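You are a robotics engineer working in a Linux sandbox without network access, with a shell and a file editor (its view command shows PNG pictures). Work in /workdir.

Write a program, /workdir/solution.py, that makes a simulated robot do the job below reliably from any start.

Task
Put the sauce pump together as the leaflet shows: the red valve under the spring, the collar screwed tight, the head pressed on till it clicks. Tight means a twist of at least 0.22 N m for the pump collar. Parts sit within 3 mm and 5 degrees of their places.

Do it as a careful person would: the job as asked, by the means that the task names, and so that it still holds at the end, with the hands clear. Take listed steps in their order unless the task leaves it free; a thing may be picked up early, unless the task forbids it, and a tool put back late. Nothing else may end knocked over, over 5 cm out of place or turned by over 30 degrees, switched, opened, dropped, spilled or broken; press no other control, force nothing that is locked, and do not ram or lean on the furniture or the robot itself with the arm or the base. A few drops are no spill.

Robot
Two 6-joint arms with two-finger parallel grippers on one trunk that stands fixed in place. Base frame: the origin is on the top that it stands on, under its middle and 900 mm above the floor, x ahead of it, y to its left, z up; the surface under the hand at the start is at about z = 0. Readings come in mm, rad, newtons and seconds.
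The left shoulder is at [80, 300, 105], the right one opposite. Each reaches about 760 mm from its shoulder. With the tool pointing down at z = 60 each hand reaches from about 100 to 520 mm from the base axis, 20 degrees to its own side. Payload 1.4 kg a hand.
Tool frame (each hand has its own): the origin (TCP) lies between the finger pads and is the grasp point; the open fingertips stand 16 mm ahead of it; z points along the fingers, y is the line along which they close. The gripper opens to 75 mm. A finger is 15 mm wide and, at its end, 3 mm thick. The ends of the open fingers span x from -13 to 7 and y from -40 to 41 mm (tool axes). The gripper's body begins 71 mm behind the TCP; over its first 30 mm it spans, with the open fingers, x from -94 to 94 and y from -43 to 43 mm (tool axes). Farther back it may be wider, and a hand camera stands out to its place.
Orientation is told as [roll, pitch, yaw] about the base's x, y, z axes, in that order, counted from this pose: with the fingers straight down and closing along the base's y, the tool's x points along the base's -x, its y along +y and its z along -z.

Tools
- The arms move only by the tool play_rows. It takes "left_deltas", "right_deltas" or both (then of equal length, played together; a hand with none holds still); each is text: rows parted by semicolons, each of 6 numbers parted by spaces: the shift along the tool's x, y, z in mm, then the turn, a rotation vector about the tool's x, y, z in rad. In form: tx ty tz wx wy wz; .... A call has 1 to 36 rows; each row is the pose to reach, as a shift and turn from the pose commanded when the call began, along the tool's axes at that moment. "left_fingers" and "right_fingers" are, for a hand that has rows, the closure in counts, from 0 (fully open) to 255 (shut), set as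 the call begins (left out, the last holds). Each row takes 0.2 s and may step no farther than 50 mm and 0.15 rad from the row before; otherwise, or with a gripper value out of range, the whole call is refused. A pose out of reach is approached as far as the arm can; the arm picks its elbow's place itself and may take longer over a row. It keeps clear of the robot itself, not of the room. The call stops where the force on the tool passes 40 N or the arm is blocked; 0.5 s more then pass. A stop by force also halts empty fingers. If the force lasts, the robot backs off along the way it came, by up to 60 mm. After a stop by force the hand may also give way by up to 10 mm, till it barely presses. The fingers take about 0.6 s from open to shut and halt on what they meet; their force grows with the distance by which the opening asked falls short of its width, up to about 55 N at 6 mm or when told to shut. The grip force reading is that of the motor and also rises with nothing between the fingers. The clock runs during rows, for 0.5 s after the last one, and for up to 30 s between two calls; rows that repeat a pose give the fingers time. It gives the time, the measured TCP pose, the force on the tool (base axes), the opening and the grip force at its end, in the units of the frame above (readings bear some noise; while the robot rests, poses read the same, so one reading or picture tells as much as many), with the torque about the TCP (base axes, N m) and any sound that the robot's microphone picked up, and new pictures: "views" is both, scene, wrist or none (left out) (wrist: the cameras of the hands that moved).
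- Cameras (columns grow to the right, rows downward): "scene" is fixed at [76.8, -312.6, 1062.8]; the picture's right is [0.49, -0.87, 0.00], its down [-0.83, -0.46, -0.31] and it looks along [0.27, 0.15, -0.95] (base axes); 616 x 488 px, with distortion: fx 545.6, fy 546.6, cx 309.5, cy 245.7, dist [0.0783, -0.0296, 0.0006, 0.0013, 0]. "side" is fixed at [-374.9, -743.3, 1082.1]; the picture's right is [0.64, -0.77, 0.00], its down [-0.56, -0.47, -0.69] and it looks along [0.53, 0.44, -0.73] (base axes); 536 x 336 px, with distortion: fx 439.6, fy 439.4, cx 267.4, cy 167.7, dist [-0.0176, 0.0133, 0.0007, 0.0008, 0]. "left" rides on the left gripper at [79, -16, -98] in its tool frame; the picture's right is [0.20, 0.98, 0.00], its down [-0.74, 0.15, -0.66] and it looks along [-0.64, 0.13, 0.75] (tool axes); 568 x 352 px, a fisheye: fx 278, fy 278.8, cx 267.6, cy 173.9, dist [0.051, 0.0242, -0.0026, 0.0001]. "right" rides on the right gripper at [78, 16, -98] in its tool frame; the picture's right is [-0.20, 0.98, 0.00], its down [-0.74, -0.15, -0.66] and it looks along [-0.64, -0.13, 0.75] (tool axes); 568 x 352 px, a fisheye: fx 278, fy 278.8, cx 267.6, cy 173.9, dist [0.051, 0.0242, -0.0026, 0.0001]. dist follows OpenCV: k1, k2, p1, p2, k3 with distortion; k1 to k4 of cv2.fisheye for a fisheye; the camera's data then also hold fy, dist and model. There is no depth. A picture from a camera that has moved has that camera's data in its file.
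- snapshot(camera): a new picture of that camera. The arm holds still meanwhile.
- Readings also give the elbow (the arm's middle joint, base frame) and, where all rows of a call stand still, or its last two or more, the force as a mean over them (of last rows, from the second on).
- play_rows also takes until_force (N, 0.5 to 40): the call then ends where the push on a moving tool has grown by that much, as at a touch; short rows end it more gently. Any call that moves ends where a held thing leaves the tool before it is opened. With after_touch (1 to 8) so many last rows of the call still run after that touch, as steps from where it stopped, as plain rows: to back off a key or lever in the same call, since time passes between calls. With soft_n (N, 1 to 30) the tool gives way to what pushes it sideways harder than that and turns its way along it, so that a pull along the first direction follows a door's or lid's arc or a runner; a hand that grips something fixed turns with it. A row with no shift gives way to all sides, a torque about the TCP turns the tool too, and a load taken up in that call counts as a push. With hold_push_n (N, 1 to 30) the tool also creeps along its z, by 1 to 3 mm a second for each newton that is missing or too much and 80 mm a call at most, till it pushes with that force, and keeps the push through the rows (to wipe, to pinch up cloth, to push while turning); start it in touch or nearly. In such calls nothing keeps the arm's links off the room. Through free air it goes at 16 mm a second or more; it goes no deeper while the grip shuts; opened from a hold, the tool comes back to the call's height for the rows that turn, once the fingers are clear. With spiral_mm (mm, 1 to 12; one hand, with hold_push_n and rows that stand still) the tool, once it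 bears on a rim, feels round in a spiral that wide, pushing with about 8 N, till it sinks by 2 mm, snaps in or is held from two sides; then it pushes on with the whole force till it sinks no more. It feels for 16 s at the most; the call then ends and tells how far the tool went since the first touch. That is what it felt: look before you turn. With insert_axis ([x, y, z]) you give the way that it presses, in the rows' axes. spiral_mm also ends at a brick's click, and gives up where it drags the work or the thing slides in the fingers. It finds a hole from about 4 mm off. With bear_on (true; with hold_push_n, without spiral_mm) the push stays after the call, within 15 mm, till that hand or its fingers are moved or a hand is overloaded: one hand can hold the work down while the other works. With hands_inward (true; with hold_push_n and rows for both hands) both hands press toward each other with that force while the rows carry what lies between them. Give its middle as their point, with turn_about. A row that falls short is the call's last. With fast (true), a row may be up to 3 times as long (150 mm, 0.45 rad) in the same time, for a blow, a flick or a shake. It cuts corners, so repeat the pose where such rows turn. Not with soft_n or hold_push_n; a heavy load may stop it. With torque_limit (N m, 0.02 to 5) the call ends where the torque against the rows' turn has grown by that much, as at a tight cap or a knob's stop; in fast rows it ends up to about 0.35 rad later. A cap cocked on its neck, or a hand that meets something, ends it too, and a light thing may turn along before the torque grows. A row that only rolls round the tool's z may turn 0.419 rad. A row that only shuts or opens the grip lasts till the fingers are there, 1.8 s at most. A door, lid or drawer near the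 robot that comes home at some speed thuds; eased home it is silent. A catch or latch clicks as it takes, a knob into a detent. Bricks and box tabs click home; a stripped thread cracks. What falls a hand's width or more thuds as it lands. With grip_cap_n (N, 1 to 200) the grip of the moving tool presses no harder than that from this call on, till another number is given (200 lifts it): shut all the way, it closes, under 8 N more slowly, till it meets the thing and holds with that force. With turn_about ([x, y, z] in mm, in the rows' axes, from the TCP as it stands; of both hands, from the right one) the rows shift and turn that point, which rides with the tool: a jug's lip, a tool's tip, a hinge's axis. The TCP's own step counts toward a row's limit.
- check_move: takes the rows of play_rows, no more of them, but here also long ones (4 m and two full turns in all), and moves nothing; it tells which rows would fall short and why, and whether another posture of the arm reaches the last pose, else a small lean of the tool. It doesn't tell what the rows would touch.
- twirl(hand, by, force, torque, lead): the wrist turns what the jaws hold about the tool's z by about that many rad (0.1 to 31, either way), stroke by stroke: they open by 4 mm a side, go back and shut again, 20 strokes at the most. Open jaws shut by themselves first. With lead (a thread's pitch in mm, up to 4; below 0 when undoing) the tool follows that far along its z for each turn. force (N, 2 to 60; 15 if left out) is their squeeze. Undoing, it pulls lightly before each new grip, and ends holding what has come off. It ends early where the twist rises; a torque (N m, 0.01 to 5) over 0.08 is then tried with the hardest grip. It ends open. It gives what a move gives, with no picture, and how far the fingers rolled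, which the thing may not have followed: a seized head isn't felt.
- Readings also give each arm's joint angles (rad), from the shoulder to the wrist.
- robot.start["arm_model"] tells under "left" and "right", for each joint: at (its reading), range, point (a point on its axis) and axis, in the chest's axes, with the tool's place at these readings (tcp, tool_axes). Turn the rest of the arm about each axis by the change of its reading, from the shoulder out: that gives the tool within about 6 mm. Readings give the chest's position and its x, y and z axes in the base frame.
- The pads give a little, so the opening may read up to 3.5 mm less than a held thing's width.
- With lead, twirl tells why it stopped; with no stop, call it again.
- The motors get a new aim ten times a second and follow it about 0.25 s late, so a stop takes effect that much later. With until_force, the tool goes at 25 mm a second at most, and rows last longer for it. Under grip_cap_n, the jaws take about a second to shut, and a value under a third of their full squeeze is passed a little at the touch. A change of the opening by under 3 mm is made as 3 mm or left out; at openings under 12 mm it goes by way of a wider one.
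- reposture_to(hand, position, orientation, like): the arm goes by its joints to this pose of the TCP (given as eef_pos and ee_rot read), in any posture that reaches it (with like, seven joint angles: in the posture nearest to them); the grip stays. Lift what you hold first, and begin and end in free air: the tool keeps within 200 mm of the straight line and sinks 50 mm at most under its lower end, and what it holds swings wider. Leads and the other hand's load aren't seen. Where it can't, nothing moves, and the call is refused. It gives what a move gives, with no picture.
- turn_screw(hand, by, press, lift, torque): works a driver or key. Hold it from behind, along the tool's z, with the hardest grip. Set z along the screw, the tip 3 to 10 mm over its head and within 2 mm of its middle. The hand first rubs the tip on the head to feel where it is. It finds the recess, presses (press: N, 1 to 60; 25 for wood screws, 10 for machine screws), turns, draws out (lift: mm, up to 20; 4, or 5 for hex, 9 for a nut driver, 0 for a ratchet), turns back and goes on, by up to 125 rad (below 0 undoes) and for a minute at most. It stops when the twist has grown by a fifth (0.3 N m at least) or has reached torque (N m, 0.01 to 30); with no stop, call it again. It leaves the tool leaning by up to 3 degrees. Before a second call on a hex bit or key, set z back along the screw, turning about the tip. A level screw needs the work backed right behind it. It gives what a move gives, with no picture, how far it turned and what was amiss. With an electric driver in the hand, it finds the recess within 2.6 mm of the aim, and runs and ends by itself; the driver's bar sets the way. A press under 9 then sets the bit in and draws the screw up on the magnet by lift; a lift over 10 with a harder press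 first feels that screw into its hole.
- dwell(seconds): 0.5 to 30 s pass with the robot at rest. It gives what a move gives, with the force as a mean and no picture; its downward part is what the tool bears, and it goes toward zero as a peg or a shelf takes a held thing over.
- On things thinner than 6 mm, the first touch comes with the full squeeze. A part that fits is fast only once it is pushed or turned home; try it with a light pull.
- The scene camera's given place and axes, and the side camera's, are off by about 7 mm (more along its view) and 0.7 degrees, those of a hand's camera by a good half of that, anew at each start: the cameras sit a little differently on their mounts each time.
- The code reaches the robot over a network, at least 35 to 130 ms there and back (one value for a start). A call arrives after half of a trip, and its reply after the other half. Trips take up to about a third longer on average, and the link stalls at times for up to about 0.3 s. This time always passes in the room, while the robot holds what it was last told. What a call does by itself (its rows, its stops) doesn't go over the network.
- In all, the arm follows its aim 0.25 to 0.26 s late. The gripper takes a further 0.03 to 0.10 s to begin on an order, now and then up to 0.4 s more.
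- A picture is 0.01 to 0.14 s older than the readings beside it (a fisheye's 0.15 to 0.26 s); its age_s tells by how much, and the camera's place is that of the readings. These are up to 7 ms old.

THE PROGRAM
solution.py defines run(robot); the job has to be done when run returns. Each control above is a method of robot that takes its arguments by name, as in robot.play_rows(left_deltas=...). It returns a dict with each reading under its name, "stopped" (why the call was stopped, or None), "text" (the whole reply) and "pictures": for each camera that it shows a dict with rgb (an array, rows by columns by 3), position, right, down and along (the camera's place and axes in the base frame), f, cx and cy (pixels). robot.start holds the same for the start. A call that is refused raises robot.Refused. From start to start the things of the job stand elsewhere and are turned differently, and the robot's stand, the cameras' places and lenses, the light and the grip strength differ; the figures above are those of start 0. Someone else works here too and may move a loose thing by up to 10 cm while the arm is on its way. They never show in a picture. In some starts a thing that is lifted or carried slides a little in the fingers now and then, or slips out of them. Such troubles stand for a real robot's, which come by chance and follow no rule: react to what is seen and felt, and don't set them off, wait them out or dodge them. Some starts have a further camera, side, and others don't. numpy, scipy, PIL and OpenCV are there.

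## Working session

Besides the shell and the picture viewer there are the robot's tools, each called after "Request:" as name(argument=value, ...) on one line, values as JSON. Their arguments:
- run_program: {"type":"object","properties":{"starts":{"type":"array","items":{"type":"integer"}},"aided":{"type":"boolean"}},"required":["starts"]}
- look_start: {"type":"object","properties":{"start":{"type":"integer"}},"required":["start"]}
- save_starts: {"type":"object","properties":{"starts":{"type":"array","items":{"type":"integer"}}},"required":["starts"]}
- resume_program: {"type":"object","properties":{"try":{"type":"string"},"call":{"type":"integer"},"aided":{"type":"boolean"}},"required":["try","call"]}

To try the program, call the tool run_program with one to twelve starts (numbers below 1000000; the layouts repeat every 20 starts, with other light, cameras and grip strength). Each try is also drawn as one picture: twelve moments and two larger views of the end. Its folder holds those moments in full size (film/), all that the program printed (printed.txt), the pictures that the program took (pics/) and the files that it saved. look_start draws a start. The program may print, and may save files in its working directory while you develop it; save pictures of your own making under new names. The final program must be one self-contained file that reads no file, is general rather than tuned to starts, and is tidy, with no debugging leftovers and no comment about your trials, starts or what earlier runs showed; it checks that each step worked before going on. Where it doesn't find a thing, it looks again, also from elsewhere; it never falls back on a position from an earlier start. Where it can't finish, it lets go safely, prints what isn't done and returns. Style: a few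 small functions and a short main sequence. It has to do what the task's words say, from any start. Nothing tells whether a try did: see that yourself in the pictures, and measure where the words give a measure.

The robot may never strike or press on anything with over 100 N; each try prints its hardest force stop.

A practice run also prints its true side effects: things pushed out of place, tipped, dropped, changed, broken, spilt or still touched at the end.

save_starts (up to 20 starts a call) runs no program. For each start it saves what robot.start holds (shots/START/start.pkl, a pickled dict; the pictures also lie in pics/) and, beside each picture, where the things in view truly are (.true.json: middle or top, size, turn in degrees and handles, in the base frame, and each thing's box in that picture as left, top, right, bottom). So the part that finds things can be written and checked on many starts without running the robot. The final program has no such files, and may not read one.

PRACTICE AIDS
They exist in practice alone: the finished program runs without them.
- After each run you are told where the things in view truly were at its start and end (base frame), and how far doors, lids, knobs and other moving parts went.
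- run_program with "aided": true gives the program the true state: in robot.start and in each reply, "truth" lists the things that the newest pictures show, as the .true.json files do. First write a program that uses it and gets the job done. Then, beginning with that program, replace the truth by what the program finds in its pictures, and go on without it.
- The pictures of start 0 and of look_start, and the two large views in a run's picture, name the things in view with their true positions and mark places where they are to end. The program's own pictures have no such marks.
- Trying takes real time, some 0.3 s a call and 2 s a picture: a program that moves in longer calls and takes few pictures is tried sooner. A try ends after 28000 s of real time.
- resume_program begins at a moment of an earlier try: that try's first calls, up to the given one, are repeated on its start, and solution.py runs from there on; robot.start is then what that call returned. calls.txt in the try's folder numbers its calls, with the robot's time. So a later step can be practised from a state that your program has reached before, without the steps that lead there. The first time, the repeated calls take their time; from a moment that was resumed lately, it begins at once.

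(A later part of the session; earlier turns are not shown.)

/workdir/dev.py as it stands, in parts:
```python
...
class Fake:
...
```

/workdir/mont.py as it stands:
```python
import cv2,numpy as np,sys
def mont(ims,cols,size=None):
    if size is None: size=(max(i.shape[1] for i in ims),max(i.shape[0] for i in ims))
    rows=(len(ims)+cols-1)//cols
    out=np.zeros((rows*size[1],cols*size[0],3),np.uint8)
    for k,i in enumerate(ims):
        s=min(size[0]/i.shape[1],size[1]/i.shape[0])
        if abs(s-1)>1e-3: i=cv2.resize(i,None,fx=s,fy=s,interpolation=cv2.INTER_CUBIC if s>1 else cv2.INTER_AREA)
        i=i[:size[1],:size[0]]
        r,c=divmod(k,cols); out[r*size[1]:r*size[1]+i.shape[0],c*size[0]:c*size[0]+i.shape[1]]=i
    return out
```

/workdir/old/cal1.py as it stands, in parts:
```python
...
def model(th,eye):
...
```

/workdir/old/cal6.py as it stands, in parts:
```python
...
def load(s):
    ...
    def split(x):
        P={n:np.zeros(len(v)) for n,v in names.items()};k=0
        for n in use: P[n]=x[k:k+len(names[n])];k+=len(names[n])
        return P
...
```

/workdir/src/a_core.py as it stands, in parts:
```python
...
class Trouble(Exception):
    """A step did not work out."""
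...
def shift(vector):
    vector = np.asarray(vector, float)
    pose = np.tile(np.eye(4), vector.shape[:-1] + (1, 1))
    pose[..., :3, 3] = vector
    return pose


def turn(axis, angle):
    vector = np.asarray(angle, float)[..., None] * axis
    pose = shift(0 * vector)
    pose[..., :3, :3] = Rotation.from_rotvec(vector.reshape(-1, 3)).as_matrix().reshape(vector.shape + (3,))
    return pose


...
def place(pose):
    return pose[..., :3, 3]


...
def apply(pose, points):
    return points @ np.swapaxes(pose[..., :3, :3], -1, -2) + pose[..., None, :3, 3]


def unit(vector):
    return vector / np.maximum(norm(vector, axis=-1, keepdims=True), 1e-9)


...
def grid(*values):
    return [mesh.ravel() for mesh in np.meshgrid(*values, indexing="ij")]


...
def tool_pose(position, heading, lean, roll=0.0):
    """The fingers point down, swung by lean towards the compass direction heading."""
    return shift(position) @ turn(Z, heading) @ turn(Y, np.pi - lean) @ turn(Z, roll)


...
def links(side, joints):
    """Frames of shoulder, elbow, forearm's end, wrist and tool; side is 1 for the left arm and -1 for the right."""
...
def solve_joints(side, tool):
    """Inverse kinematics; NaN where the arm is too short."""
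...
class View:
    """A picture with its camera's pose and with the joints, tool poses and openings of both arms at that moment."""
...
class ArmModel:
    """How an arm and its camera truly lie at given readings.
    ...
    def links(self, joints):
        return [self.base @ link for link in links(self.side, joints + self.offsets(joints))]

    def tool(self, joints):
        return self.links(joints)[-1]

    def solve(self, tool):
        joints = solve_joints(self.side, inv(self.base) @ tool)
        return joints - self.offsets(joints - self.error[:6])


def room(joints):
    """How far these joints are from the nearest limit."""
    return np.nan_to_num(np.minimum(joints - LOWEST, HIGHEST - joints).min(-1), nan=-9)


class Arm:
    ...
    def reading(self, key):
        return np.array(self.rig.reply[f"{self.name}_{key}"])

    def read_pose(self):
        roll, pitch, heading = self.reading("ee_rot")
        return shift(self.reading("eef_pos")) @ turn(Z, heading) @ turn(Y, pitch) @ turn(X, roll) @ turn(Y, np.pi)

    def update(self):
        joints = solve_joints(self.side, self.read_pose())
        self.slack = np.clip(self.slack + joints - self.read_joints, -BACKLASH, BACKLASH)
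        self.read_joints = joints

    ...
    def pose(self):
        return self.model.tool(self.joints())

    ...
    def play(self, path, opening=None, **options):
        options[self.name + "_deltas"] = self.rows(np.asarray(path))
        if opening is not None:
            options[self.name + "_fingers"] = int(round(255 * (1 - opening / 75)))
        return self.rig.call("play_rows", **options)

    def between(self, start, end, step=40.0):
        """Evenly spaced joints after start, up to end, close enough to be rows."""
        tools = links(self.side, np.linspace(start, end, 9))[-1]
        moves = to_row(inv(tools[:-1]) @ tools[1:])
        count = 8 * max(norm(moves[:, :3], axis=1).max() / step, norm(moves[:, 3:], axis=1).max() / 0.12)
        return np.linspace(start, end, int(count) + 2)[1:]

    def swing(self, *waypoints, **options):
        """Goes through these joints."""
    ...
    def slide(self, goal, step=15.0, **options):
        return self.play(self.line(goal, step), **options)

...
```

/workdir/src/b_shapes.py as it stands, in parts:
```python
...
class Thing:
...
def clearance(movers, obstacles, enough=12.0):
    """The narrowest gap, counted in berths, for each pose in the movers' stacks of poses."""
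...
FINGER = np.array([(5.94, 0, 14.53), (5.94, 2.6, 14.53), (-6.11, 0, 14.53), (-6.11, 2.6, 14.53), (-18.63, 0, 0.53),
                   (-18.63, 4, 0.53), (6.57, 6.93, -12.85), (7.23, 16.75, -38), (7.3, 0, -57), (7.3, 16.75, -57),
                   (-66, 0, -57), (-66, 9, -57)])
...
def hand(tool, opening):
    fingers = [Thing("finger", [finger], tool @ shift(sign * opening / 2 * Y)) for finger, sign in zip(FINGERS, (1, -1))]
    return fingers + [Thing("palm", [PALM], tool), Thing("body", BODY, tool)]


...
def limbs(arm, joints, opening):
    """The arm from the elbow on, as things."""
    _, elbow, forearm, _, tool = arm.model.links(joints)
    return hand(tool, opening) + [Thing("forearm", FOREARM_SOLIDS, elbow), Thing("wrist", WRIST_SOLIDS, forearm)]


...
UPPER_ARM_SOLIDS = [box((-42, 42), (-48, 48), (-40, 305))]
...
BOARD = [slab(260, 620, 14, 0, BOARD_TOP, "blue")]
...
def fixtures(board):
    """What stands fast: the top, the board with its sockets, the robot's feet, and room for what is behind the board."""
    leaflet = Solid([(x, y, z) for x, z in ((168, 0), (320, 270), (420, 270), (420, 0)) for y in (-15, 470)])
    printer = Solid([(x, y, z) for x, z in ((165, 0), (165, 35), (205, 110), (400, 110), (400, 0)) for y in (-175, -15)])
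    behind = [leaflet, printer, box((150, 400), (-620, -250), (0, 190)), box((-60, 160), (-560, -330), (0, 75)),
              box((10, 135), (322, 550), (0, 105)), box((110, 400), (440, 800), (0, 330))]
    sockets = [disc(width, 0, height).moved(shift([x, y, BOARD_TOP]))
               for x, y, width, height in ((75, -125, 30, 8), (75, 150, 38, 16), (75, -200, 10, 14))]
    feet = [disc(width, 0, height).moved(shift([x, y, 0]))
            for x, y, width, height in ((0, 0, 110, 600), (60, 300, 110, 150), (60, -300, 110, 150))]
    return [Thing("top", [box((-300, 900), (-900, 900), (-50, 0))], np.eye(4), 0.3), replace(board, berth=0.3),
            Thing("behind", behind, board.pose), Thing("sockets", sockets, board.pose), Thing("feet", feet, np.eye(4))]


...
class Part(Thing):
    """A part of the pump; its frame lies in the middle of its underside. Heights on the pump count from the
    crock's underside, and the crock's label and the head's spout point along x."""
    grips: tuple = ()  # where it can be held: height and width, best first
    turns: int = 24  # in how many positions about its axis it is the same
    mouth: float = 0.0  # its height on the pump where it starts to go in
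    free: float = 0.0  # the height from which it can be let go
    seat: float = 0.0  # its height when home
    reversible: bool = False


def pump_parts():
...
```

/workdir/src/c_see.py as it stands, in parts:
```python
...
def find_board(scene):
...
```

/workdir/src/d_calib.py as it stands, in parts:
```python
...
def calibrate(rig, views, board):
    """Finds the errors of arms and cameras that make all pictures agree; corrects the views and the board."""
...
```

View /workdir/v/a.png

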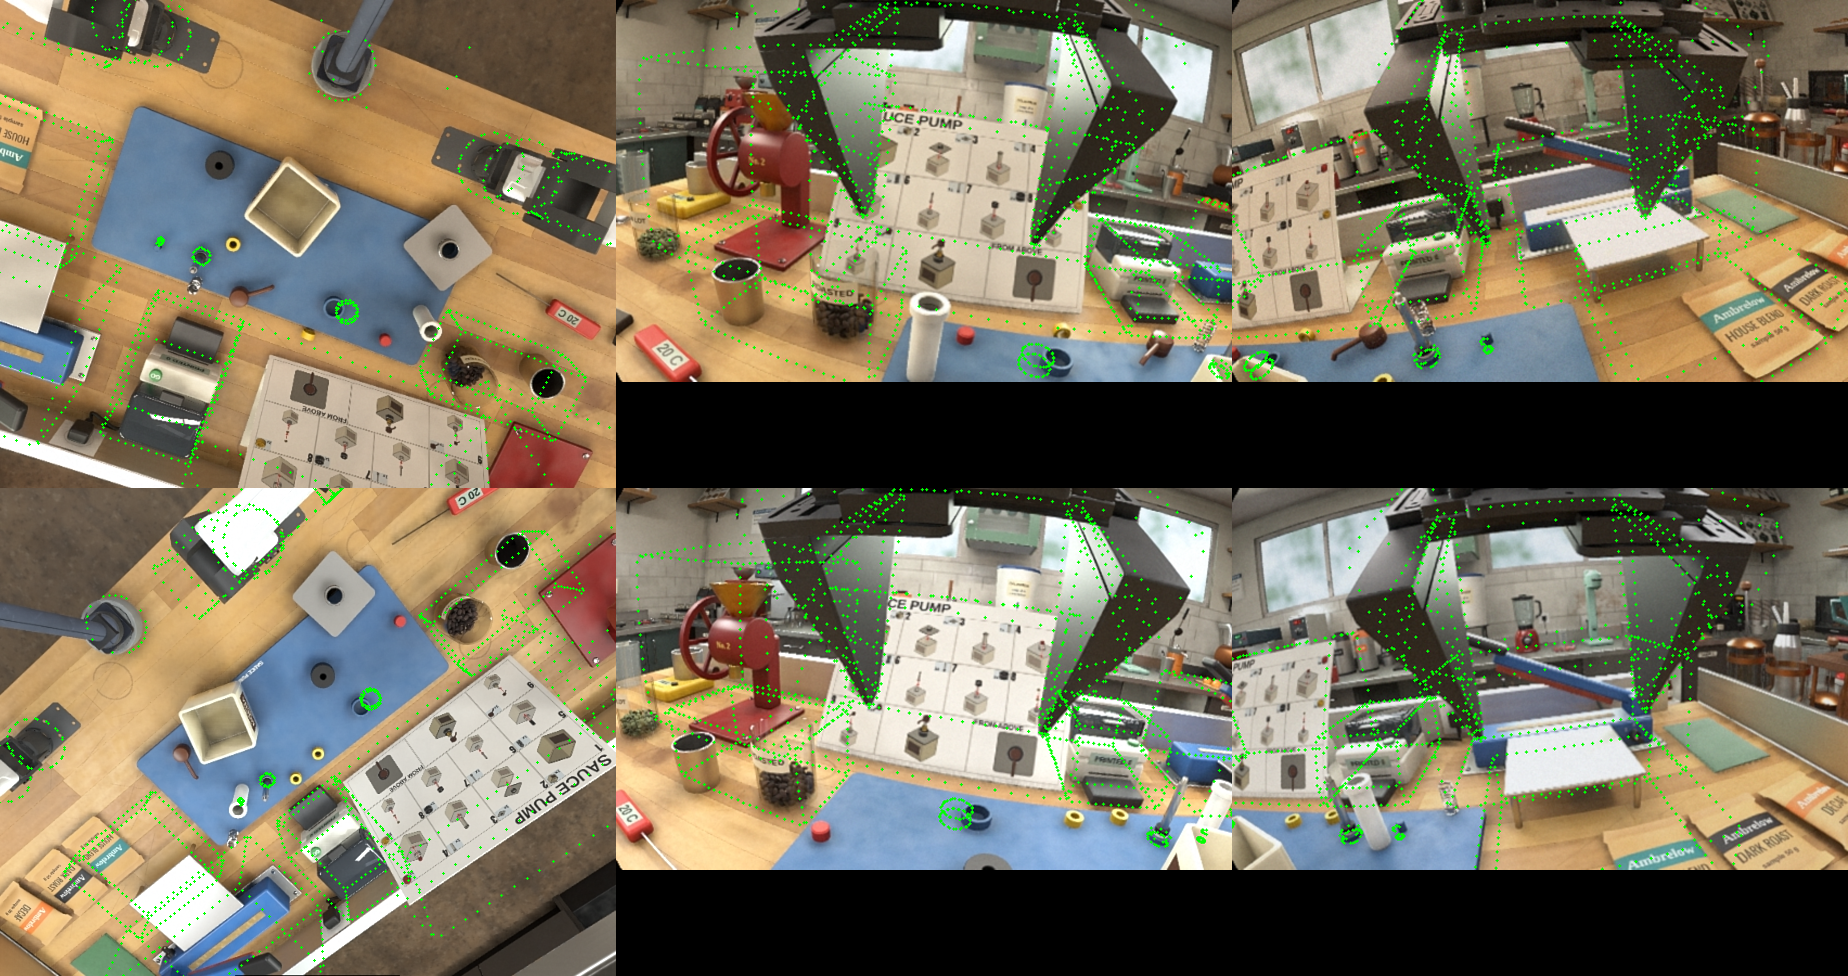

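```bash
cd /workdir && sed -i 's/(75, 150, 38, 16)/(75, 125, 38, 16)/' src/b_shapes.py && python - <<'E'
s=open('/workdir/src/b_shapes.py').read()
s=s.replace('''    reversible: bool = False
''','''    reversible: bool = False
    peg: bool = False  # it goes into a hole that the fingers cannot follow it into
''')
for n in('seat=31','seat=35','seat=51','seat=97'): s=s.replace(n,n+', peg=True')
open('/workdir/src/b_shapes.py','w').write(s)
E
cat > src/e_plan.py <<'E'
# ---------------------------------------------------------------- planning

PINCH = np.array([-1.0, 0, 8])  # the point of the pads that is laid on a part's axis
BACK_OFF, LIFT, SPARE = 55.0, 35.0, 18.0  # the way in along the fingers, the way up, and the opening beyond a part's width
HEADINGS = 24


@dataclass
class Grasps:
    """Ways to hold a part, as arrays over heading and kind: the tool in the part's frame, the width held, and merit."""
    tools: np.ndarray
    widths: np.ndarray
    merits: np.ndarray


def grasps_of(part):
    heading, rank, lean = grid(np.arange(HEADINGS) * 2 * np.pi / HEADINGS, range(len(part.grips)), np.arange(-75, 76, 10) * DEG)
    height, width = np.array(part.grips, float)[rank].T
    tools = tool_pose(height[:, None] * Z, heading, lean) @ shift(-PINCH)
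    fits = clearance(hand(tools, width[:, None] + 3), [part.at(np.eye(4))]) > 0.7
    merits = np.where(fits, -rank - abs(abs(lean) - 25 * DEG) / (20 * DEG) - (lean < 0), -np.inf)
    return Grasps(*(values.reshape(HEADINGS, -1, *values.shape[1:]) for values in (tools, width, merits)))


def ease(arm, stations, wanted, obstacles):
    """How comfortably the arm takes all stations, each a pair of tool poses and openings; -inf where it cannot."""
    joints = [arm.model.solve(tools[wanted]) for tools, _ in stations]
    slack = np.min([room(q) for q in joints], axis=0)
    gaps = np.where(slack > 0.04, 10.0, 0)
    for q, (_, openings) in zip(joints, stations):
        open_ = gaps > 3
        if open_.any():
            movers = limbs(arm, q[open_], np.minimum(openings[wanted][open_, None], 75))
            gaps[open_] = np.minimum(gaps[open_], clearance(movers, obstacles, 10.0))
    scores = np.full(wanted.shape, -np.inf)
    scores[wanted] = np.where(gaps > 3, np.minimum(slack, 0.3) / 0.1 + gaps / 2, -np.inf)
    return scores


def ease_at_rest(arm, pose, grasps, wanted, obstacles):
    """For taking a part up from this pose, or setting it down there."""
    tools, opening = pose @ grasps.tools, grasps.widths + SPARE
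    stations = [(tools, opening), (tools @ shift(-0.4 * BACK_OFF * Z), opening), (tools @ shift(-BACK_OFF * Z), opening + 75),
                (shift(LIFT * Z) @ tools, grasps.widths)]
    return ease(arm, stations, wanted, obstacles)


def lowest_hold(part, tools):
    """How far down on the pump the part can be carried, with the tool held like this in the part's frame."""
    fingertips = apply(tools, FINGER[:6])[..., 2].min(-1)
    return np.maximum(part.seat, (part.mouth if part.peg else part.seat) + 2.5 - fingertips)


def ease_at_pump(arm, part, crock, grasps, wanted, obstacles):
    height = lowest_hold(part, grasps.tools)
    low, high = crock @ shift(height[..., None] * Z) @ grasps.tools, crock @ shift((part.mouth + 12) * Z) @ grasps.tools
    opening = grasps.widths + SPARE
    stations = [(low, opening), (high, grasps.widths), (low @ shift(-BACK_OFF * Z), opening)]
    return ease(arm, stations, wanted & (height <= part.free), obstacles)


def same_poses(part, pose):
    return [pose] + part.reversible * [pose @ shift(part.solids[0].centre * 2) @ turn(X, np.pi)]


@dataclass
class Carry:
    """One taking up and setting down: the part as it lies and as it is to lie, and the tool in its frame."""
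    score: float
    arm: Arm
    start: np.ndarray
    end: np.ndarray
    tool: np.ndarray
    width: float


def best_carry(part, grasps, starts, end, ease_at_end):
    """Starts are triples of arm, pose and ease; ease_at_end gives it for an arm and the grasps that are wanted."""
    period, carries = HEADINGS // part.turns, []
    for arm, start, taking in starts:
        wanted = np.tile(np.isfinite(taking).reshape(-1, period, taking.shape[1]).any(0), (part.turns, 1))
        putting = ease_at_end(arm, wanted)
        scores = np.array([taking + grasps.merits + np.roll(putting, -k * period, 0) for k in range(part.turns)])
        k, *best = np.unravel_index(scores.argmax(), scores.shape)
        carries.append(Carry(scores.max(), arm, start, end @ turn(Z, k * 2 * np.pi / part.turns),
                             grasps.tools[tuple(best)], grasps.widths[tuple(best)]))
    return max(carries, key=lambda carry: carry.score)


def route(arm, goal, obstacles, load=None):
    """Joints to pass on a free way to the goal, raising the arm at the shoulder as far as needed."""
    def gaps(path):
        movers = limbs(arm, path, arm.opening())
        if load is not None:
            movers.append(load.at(arm.model.tool(path) @ inv(arm.pose()) @ load.pose))
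        return clearance(movers, obstacles, 20.0)

    start, raised = arm.joints(), -np.eye(6)[1]
    at_ends = gaps(np.array([start, goal]))
    for first, second in sorted(itertools.product((0, 0.1, 0.22, 0.4, 0.65), repeat=2), key=sum):
        way = [start, start + first * raised, goal + second * raised, goal]
        path = np.vstack([arm.between(a, b, 12) for a, b in zip(way, way[1:])])
        from_ends = norm(place(arm.model.tool(path))[:, None] - place(arm.model.tool(np.array([start, goal]))), axis=-1)
        if (gaps(path) >= np.minimum((at_ends - 3 + 0.12 * from_ends).min(1), 16)).all():
            return way[1:]
    raise Trouble(f"the {arm.name} arm has no free way")


def lookouts(arm, target, obstacles, distances=(190, 230, 280, 340), downs=(15, 28, 45)):
    """Joints from which the arm's camera sees a point just beyond its fingertips; with the camera's places."""
    heading, down, distance = grid(np.arange(HEADINGS) * 2 * np.pi / HEADINGS, np.array(downs) * DEG, distances)
    eye = place(arm.model.mount)
    tools = tool_pose(target, heading, 62 * DEG - down) @ shift(-eye - distance[:, None] * unit(50 * Z - eye))
    joints = arm.model.solve(tools)
    joints = joints[room(joints) > 0.06]
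    if len(joints):
        joints = joints[clearance(limbs(arm, joints, 75), obstacles, 26.0) > 25]
    return joints, place(arm.model.tool(joints) @ arm.model.mount)
E
cat > src/f_job.py <<'E'
# ---------------------------------------------------------------- the job

def parked(arm):
    return solve_joints(arm.side, tool_pose([60, 560 * arm.side, 240], 90 * DEG * arm.side, 25 * DEG))


class Bench:
    """What is known of the work top and of the pump so far."""

    def __init__(self, robot):
        self.rig, self.parts, self.fitted = Rig(robot), pump_parts(), []
        self.crock, self.views, self.fixtures = self.parts["crock"], [], []

    def survey(self):
        for arm in self.rig.arms.values():
            heading = -arm.side * arm.joints()[0]
            raised = tool_pose(place(shift([60, 300 * arm.side, 240]) @ turn(Z, heading) @ shift(280 * X)), heading, 25 * DEG)
            arm.swing(solve_joints(arm.side, raised), parked(arm), opening=75)
        self.views = [self.rig.look("scene")]
        for arm in self.rig.arms.values():
            looks = np.array(LOOKS) * [1, arm.side, 1, arm.side * DEG, DEG, arm.side * DEG]
            stops = solve_joints(arm.side, tool_pose(looks[:, :3], *looks[:, 3:].T))
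            for joints in stops:
                arm.swing(joints)
                self.views.append(self.rig.look(arm.name))
            arm.swing(stops[0], parked(arm))
        self.board = find_board(self.views[0])
        calibrate(self.rig, self.views, self.board)
        self.fixtures = fixtures(self.board)

    def things(self, *without):
        known = [part for part in self.parts.values() if part.pose is not None and part not in without]
        return self.fixtures + [replace(part, berth=0.5) if part in self.fitted else part for part in known]

    def obstacles(self, arm, *without):
        other = self.rig.other(arm)
        upper_arm = Thing("upper arm", UPPER_ARM_SOLIDS, other.model.links(other.joints())[0])
        return self.things(*without) + limbs(other, other.joints(), other.opening()) + [upper_arm]

    def travel(self, arm, joints, load=None, **options):
        grip = None if load is None else inv(arm.pose()) @ load.pose
        arm.swing(*route(arm, joints, self.obstacles(arm, load), load), **options)
        if load is not None:
            load.pose = arm.pose() @ grip
E
cat > exp.py <<'E'
# truth-driven experiment harness
import dev
from dev import *
NAMES={'crock':'sauce crock','lid':'crock lid','barrel':'pump barrel','valve':'foot valve','spring':'return spring','plunger':'pump plunger','collar':'pump collar','head':'pump head'}
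class Spy:
    def __init__(s,robot): s.r=robot;s.start=robot.start;s.Refused=robot.Refused;s.truth={};s.n=0;s.note(robot.start)
    def note(s,r):
        rings=[t for t in r.get('truth') or [] if t['name']=='portion ring']
        if len(rings)==2: s.truth['rings']=rings
        for t in r.get('truth') or []: s.truth[t['name']]=t
        s.last=r
    def __getattr__(s,n):
        if n.startswith('__'): raise AttributeError(n)
        def f(**k):
            r=getattr(s.r,n)(**k);s.n+=1;s.note(r);return r
        return f
def true_pose(part,t):
    h=max(S.corners[:,2].max() for S in part.solids);y=t['yaw']*DEG
    M=shift(t['centre'])@turn(Z,y-90*DEG*(part.name in('crock','head')))@shift(-h/2*Z)
    return M@shift(-24*X) if part.name=='head' else M
def set_truth(b,spy,names=None):
    for n,p in b.parts.items():
        if names and n not in names: continue
        t=spy.truth['rings'][n.startswith('second')] if 'ring' in n.split() else spy.truth[NAMES[n]]
        p.pose=true_pose(p,t)
def dump(b,name='bench.pkl',**k):
    st=dict(models={n:(a.drawn_mount,a.model.error,a.slack) for n,a in b.rig.arms.items()},scene=b.rig.scene_error,board=b.board.pose,poses={n:p.pose for n,p in b.parts.items()},fitted=[p.name for p in b.fitted],truth=b.rig.robot.truth,**k)
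    pickle.dump(st,open(name,'wb'))
def vdump(views,name='views.pkl'):
    pickle.dump([dict(v.__dict__,maps={}) for v in views],open(name,'wb'))
def vload(name):
    out=[]
    for d in pickle.load(open(name,'rb')):
        v=View(d['camera'],d['picture'],d['pose'],d['joints'],d['hands']);v.__dict__.update(d);out.append(v)
    return out
def restore(b,name):
    st=pickle.load(open(name,'rb'))
    for n,a in b.rig.arms.items(): a.drawn_mount,e,a.slack=st['models'][n];a.model=ArmModel(a.side,a.drawn_mount,e)
    b.rig.scene_error=st['scene'];b.board=Thing('board',BOARD,st['board']);b.fixtures=fixtures(b.board)
    for n,p in st['poses'].items(): b.parts[n].pose=p
    b.fitted=[b.parts[n] for n in st['fitted']];return st
def settle(arm,goal,point=np.zeros(3),tol=.7,n=5):
    for _ in range(n):
        e=place(goal@shift(point))-place(arm.pose()@shift(point))
        if norm(e)<tol: break
        arm.slide(shift(e)@arm.pose())
    return norm(e)
def show(arm,tag,r=None):
    r=r or arm.rig.reply
    print(' ',tag,'#%d'%arm.rig.robot.n,place(arm.pose()),'F',arm.reading('ft_force'),'T',arm.reading('torque'),'op',arm.opening(),'|',' '.join(l for l in r['text'].split('\n') if not l.startswith(('left','right','chest','time','truth')))[:330])
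def take(b,part):
    g=grasps_of(part);t=time.process_time()
    starts=[(a,p,ease_at_rest(a,p,g,np.isfinite(g.merits),b.things(part))) for a in b.rig.arms.values() for p in same_poses(part,part.pose)]
    c=best_carry(part,g,starts,b.crock.pose,lambda a,w:ease_at_pump(a,part,b.crock.pose,g,w,b.things(part)))
    print(part.name,c.arm.name,'score %.1f lean %.0f h %.0f'%(c.score,np.arccos(-c.tool[2,2])/DEG,place(c.tool@shift(PINCH))[2]),'cpu %.1f'%(time.process_time()-t))
    if not np.isfinite(c.score): raise Trouble('no plan')
    arm=c.arm;o=b.rig.other(arm);b.travel(o,parked(o));tool=c.start@c.tool
    b.travel(arm,arm.model.solve(tool@shift(-BACK_OFF*Z)),opening=75);look(b,arm.name,part,'hover')
    arm.slide(tool@shift(-12*Z),opening=min(75,c.width+SPARE));arm.slide(tool,6);e=settle(arm,tool)
    arm.grip(0);show(arm,'grip %.1f'%e)
    grip=inv(arm.pose())@c.start;grip=shift(-Y*place(grip@shift(place(c.tool@shift(PINCH))))[1])@grip
    look(b,arm.name,part,'gripped');arm.slide(shift(LIFT*Z)@arm.pose());part.pose=arm.pose()@grip
    return c,grip
def look(b,cam,part,tag):
    v=b.rig.look(cam);v.tag=(part.name,tag);v.poses={n:p.pose for n,p in b.parts.items()};v.truth=b.rig.robot.last.get('truth');b.views.append(v);return v
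def watch(b,arm,part,target):
    o=b.rig.other(arm);J,E=lookouts(o,target,b.obstacles(o));own=unit((place(arm.pose()@arm.model.mount)-target)[:2])
    sc=3*abs(unit((E-target)[:,:2])@[own[1],-own[0]])-norm(E-target,axis=1)/100-abs(unit(E-target)[:,2]-.4)
    b.travel(o,J[sc.argmax()]);return o
def tr(b,n):
    t=b.rig.robot.truth[NAMES.get(n,'portion ring')];return n,t['centre'],t['yaw'],t['tilt'],t['foot_top_z']
def down(arm): return [float(x) for x in unit(place(inv(arm.read_pose())@links(arm.side,arm.model.solve(shift(-10*Z)@arm.pose())+arm.slack)[-1]))]
E
cat > solution.py <<'E'
import sys;sys.path.insert(0,'/workdir')
from exp import *
def run(robot):
    spy=Spy(robot);b=Bench(spy)
    try:
        b.survey();set_truth(b,spy);G=b.board.pose@inv(shift([*spy.truth['pump drying board']['centre'][:2],0]));print(place(G))
        for p in b.parts.values(): p.pose=shift(place(b.board.pose)-[*spy.truth['pump drying board']['centre'][:2],0])@p.pose
        dump(b,'b0.pkl',n=spy.n);print('calls',spy.n)
        for n in('lid','barrel','valve','spring','plunger'):
            part=b.parts[n];c,grip=take(b,part);arm=c.arm
            at=lambda z:c.end@shift(z*Z)@inv(grip)
            b.travel(arm,arm.model.solve(at(part.mouth+12)),part)
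            o=watch(b,arm,part,place(c.end@shift(part.mouth*Z)))
            arm.slide(at(part.mouth+5));settle(arm,at(part.mouth+5),place(grip));part.pose=arm.pose()@grip
            look(b,arm.name,part,'above');look(b,o.name,part,'above');show(arm,'above');print('  ',tr(b,n),tr(b,'crock'))
            dump(b,f'b_{n}.pkl',n=spy.n,grip=grip,end=c.end,arm=arm.name)
            low=lowest_hold(part,inv(grip))
            arm.slide(at(low),2.5,until_force=5);z=place(arm.pose()@grip)[2]-12;show(arm,'down z %.1f low %.1f'%(z,low))
            if z>part.mouth-3:
                arm.play([arm.joints()]*4,hold_push_n=6,spiral_mm=5,insert_axis=down(arm));z=place(arm.pose()@grip)[2]-12;show(arm,'spiral z %.1f'%z)
                if z>low+3: arm.slide(shift((low-z)*Z)@arm.pose(),3,until_force=8);show(arm,'on z %.1f'%(place(arm.pose()@grip)[2]-12))
            part.pose=arm.pose()@grip;look(b,o.name,part,'in')
            arm.grip(min(75,c.width+SPARE));show(arm,'open');arm.slide(arm.pose()@shift(-BACK_OFF*Z))
            part.pose=c.end@shift(part.seat*Z);b.fitted.append(part)
            look(b,arm.name,part,'after');look(b,o.name,part,'after');print('  ',tr(b,n),tr(b,'crock'))
            b.travel(o,parked(o));b.travel(arm,parked(arm),opening=75)
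            dump(b,f'b_{n}_done.pkl',n=spy.n)
    finally: vdump(b.views)
E
cat > t_plan.py <<'E'
from exp import *
L=pickle.load(open(f'runs/006_start19/log.pkl','rb'));spy=Spy(Fake(L[0]));b=Bench(spy)
for r in L: spy.note(r)
set_truth(b,spy);b.board=Thing('b',BOARD,shift([353,127,0]));b.fixtures=fixtures(b.board)
for n,part in list(b.parts.items())[1:]:
    g=grasps_of(part);t=time.process_time()
    starts=[(a,p,ease_at_rest(a,p,g,np.isfinite(g.merits),b.things(part))) for a in b.rig.arms.values() for p in same_poses(part,part.pose)]
    c=best_carry(part,g,starts,b.crock.pose,lambda a,w:ease_at_pump(a,part,b.crock.pose,g,w,b.things(part)))
    print(part.name,c.arm.name,'score %.1f lean %.0f h %.0f'%(c.score,np.arccos(-c.tool[2,2])/DEG,place(c.tool@shift(PINCH))[2]),'cpu %.1f'%(time.process_time()-t),np.isfinite(g.merits).sum(),[np.isfinite(s[2]).sum() for s in starts])
    part.pose=b.crock.pose@shift(part.seat*Z);b.fitted.append(part)
E
python t_plan.py
```

```text
lid left score 14.1 lean 25 h 24 cpu 0.4 628 [np.int64(242), np.int64(2)]
barrel left score 15.5 lean 35 h 92 cpu 0.4 864 [np.int64(44), np.int64(59)]
valve left score 13.1 lean 25 h 17 cpu 0.3 1152 [np.int64(88), np.int64(0), np.int64(0), np.int64(0)]
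spring right score 12.5 lean 45 h 36 cpu 0.2 768 [np.int64(7), np.int64(0), np.int64(12), np.int64(0)]
plunger left score 15.7 lean 25 h 58 cpu 0.4 768 [np.int64(66), np.int64(51)]
collar left score 15.5 lean 35 h 17 cpu 0.9 1152 [np.int64(353), np.int64(9)]
first ring left score 13.3 lean 25 h 13 cpu 0.5 1152 [np.int64(142), np.int64(0), np.int64(10), np.int64(0)]
second ring left score 14.5 lean 35 h 13 cpu 0.5 1152 [np.int64(88), np.int64(0), np.int64(23), np.int64(0)]
head right score 15.0 lean 45 h 14 cpu 0.3 374 [np.int64(40), np.int64(65)]
```

Request:
run_program(starts=[18,6], aided=true)

```text
start 18: the program crashed; ended at 89 s after 50 calls; force stops 0; side effects: pump lid is still touched; picture: runs/009_start18/film.png
truly, at the start (base frame, mm): sauce crock middle [255.0, 120.0, 62.0], turned 24.0 degrees; crock lid middle [279.0, 394.0, 25.0], turned 12.0 degrees; pump barrel middle [446.0, 143.0, 60.0], turned -99.0 degrees; foot valve middle [453.0, 94.0, 20.0], turned 148.0 degrees; return spring middle [343.0, -84.0, 35.0], turned -62.0 degrees; pump plunger middle [412.0, -1.0, 60.0], turned -89.0 degrees; portion ring middle [447.0, -182.0, 18.0], turned 33.0 degrees; portion ring middle [306.0, -147.0, 18.0], turned 45.0 degrees; pump collar middle [373.0, 204.0, 25.0], turned 14.0 degrees; pump head middle [262.0, -96.0, 24.0], turned -93.0 degrees; sample pouch middle [320.0, -380.0, 6.0]; pump drying board middle [335.0, 123.0, 14.0], turned -89.0 degrees; roasted bean jar middle [410.0, 500.0, 50.0], turned -90.0 degrees; sauce pump leaflet middle [619.0, 347.0, 133.0], turned -88.0 degrees; sealer jaw middle [640.0, -301.0, 160.0], turned to -24.0 degrees (shut -24.0, open 0.0); sample pouch middle [320.0, -495.0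, 6.0]
truly, at the end (base frame, mm): sauce crock middle [255.0, 120.0, 62.0], turned 24.0 degrees; crock lid middle [277.0, 394.0, 59.0], turned 12.0 degrees; pump barrel middle [446.0, 143.0, 60.0], turned -99.0 degrees; foot valve middle [453.0, 94.0, 20.0], turned 148.0 degrees; return spring middle [343.0, -84.0, 35.0], turned -62.0 degrees; pump plunger middle [412.0, -1.0, 60.0], turned -89.0 degrees; portion ring middle [447.0, -182.0, 18.0], turned 33.0 degrees; portion ring middle [306.0, -147.0, 18.0], turned 45.0 degrees; pump collar middle [372.0, 204.0, 25.0], turned 14.0 degrees; pump head middle [262.0, -96.0, 24.0], turned -93.0 degrees; roasted bean jar middle [410.0, 500.0, 50.0], turned -90.0 degrees; cup of grounds middle [370.0, 630.0, 33.0], turned -90.0 degrees; probe thermometer middle [249.0, 593.0, 9.0], turned -100.0 degrees; pump drying board middle [335.0, 123.0, 14.0], turned -89.0 degrees; sample pouch middle [320.0, -495.0, 6.0]; sauce pump leaflet middle [619.0, 347.0, 133.0], turned -88.0 degrees
truly, parts that move: sealer jaw turns from -24 (shut) to 0 (open) degrees: -24 at the start, -24 to -24 on the way, -24 at the end; print key slides from 0 (shut) to 3 (open) mm: -0 at the start, -0 to -0 on the way, -0 at the end; label printer cover turns from 0 (shut) to 95 (open) degrees: -0 at the start, -0 to -0 on the way, -0 at the end; sealer timer dial turns from 0 (shut) to 100 (open) degrees: 0 at the start, 0 to 0 on the way, 0 at the end
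[ 1.33 -5.09 -0.  ]
calls 37
lid left score 14.1 lean 25 h 24 cpu 0.5
  grip 0.9 #48 [275.93 389.23  42.33] F [ 2.5 -1.2  1.6] T [0.1  0.16 0.04] op 36.0 | 
Traceback (most recent call last):
  File "solution.py", line 12, in run
    b.travel(arm,arm.model.solve(at(part.mouth+12)),part)
    ~~~~~~~~^^^^^^^^^^^^^^^^^^^^^^^^^^^^^^^^^^^^^^^^^^^^^
  File "/workdir/src/f_job.py", line 42, in travel
    arm.swing(*route(arm, joints, self.obstacles(arm, load), load), **options)
               ~~~~~^^^^^^^^^^^^^^^^^^^^^^^^^^^^^^^^^^^^^^^^^^^^^^
  File "/workdir/src/e_plan.py", line 106, in route
    raise Trouble(f"the {arm.name} arm has no free way")
dev.Trouble: the left arm has no free way

start 6: the program ran to its end; ended at 348 s after 199 calls; force stops 0; side effects: none; picture: runs/009_start6/film.png
truly, at the start (base frame, mm): sauce crock middle [395.0, -165.0, 62.0], turned 13.0 degrees; crock lid middle [288.0, -9.0, 25.0], turned 91.0 degrees; pump barrel middle [386.0, -1.0, 60.0], turned -67.0 degrees; foot valve middle [451.0, -43.0, 20.0], turned 90.0 degrees; return spring middle [243.0, -307.0, 35.0], turned 166.0 degrees; pump plunger middle [410.0, -295.0, 60.0], turned -90.0 degrees; portion ring middle [457.0, -352.0, 18.0], turned -88.0 degrees; portion ring middle [235.0, -369.0, 18.0], turned 18.0 degrees; pump collar middle [300.0, -355.0, 25.0], turned 33.0 degrees; pump head middle [305.0, -457.0, 24.0], turned 10.0 degrees; cup of grounds middle [370.0, 330.0, 33.0], turned -90.0 degrees; roasted bean jar middle [410.0, 200.0, 50.0], turned -90.0 degrees; pump drying board middle [335.0, -170.0, 14.0], turned -90.0 degrees; probe thermometer middle [249.0, 293.0, 9.0], turned -100.0 degrees; print key middle [593.0, -310.0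, 79.0], slid to -0.0 (shut 0.0, open 3.0); label printer middle [610.0, -270.0, 51.0], turned -90.0 degrees
truly, at the end (base frame, mm): sauce crock middle [395.0, -165.0, 62.0], turned 13.0 degrees; crock lid middle [344.0, -138.0, 125.0], turned 57.0 degrees; pump barrel middle [340.0, -135.0, 171.0], turned -32.0 degrees; foot valve middle [426.0, -151.0, 30.0], turned 101.0 degrees; return spring middle [400.0, -202.0, 31.0], turned -80.0 degrees; pump plunger middle [382.0, -162.0, 170.0], turned -83.0 degrees; portion ring middle [457.0, -352.0, 18.0], turned -88.0 degrees; portion ring middle [235.0, -369.0, 18.0], turned 18.0 degrees; pump collar middle [300.0, -355.0, 25.0], turned 33.0 degrees; pump head middle [305.0, -457.0, 24.0], turned 10.0 degrees; teal t-shirt middle [98.0, 584.0, 32.0], its own corners (two of the hem, then the upper outer ends) [[19.0, 579.0, 1.0], [91.0, 589.0, 1.0], [148.0, 486.0, 1.0], [43.0, 661.0, 1.0]], the middle of its top edge [182.0, 562.0, 5.0], 20% lying open; bench brush middle [250.0, 520.0, 7.0], turned -82.0 degrees; sample pouch middle [320.0, -680.0, 6.0]; probe thermometer middle [249.0, 293.0, 9.0], turned -100.0 degrees; new lot bean jar middle [420.0, 580.0, 50.0], turned -90.0 degrees; sample pouch middle [320.0, -795.0, 6.0]
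truly, parts that move: print key slides from 0 (shut) to 3 (open) mm: -0 at the start, -0 to -0 on the way, -0 at the end; label printer cover turns from 0 (shut) to 95 (open) degrees: -0 at the start, -0 to -0 on the way, -0 at the end; grinder crank turns from 0 (shut) to 360 (open) degrees: -0 at the start, -0 to -0 on the way, -0 at the end
uch as was asked; the commanded pose now lies on the row's line, as far along as the tool got
  spiral z 132.6 #126 [ 406.68 -157.68  166.33] F [1.3 0.2 0.8] T [0.04 0.14 0.03] op 19.1 | the right tool went since the first touch: [-2.8, -0.1, -11.4] stopped in row 4 (right hand): it sank and bears again, or is held from two sides; the commanded pose is now the measured one
  on z 135.0 #127 [ 417.91 -152.59  168.01] F [2.  0.2 1.7] T [0.05 0.16 0.03] op 19.1 | stopped in row 4 (right hand): the force on the tool changed by as much as was asked; the commanded pose now lies on the row's line, as far along as the tool got
  open #129 [ 418.   -152.26  168.27] F [-0.4 -0.2 -0.4] T [ 0.03 -0.01  0.01] op 39.1 | heard: thud
   ('valve', [426.0, -151.0, 30.0], 101.0, 0, [22.0, 38.0]) ('crock', [395.0, -165.0, 62.0], 13.0, 0, [12.0, 112.0])
spring right score 13.5 lean 25 h 36 cpu 0.4
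  grip 1.1 #146 [ 236.49 -311.21   54.08] F [-1.3  0.6  2.1] T [-0.01  0.    0.03] op 17.9 | 
  above #159 [ 387.1  -167.03  183.95] F [1.7 1.4 1.3] T [-0.01  0.02  0.02] op 17.9 | 
   ('spring', [392.0, -166.0, 166.0], 113.0, 1, [143.0, 190.0]) ('crock', [395.0, -165.0, 62.0], 13.0, 0, [12.0, 112.0])
  down z 110.5 low 103.1 #160 [ 393.48 -164.66  164.43] F [-1.2 -0.8 -0.9] T [-0.01  0.    0.02] op 17.9 | stopped in row 11 (right hand): the force on the tool changed by as much as was asked; the commanded pose now lies on the row's line, as far along as the tool got
  open #162 [ 393.25 -164.83  164.15] F [-0.2 -0.7  0. ] T [-0.01  0.    0.  ] op 38.0 | 
   ('spring', [400.0, -202.0, 31.0], -80.0, 90, [18.0, 44.0]) ('crock', [395.0, -165.0, 62.0], 13.0, 0, [12.0, 112.0])
plunger right score 16.0 lean 25 h 58 cpu 0.3
  grip 1.6 #179 [ 401.27 -297.5    76.92] F [ 1.6 -0.2  1.4] T [0.01 0.03 0.01] op 10.8 | 
  above #191 [ 387.69 -169.3   209.49] F [-0.8 -1.4 -2.1] T [ 0.01  0.02 -0.03] op 10.6 | 
   ('plunger', [393.0, -164.0, 191.0], -77.0, 1, [144.0, 239.0]) ('crock', [395.0, -165.0, 62.0], 13.0, 0, [12.0, 112.0])
  down z 110.6 low 97.0 #192 [ 383.96 -170.58  187.1 ] F [-1.6  0.1 -0.4] T [ 0.03  0.01 -0.01] op 10.6 | stopped in row 11 (right hand): the force on the tool changed by as much as was asked; the commanded pose now lies on the row's line, as far along as the tool got
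  open #194 [ 385.31 -170.41  188.2 ] F [1.4 1.2 0.8] T [ 0.05  0.05 -0.02] op 29.7 | 
   ('plunger', [388.0, -164.0, 170.0], -79.0, 0, [122.0, 217.0]) ('crock', [395.0, -165.0, 62.0], 13.0, 0, [12.0, 112.0])
```

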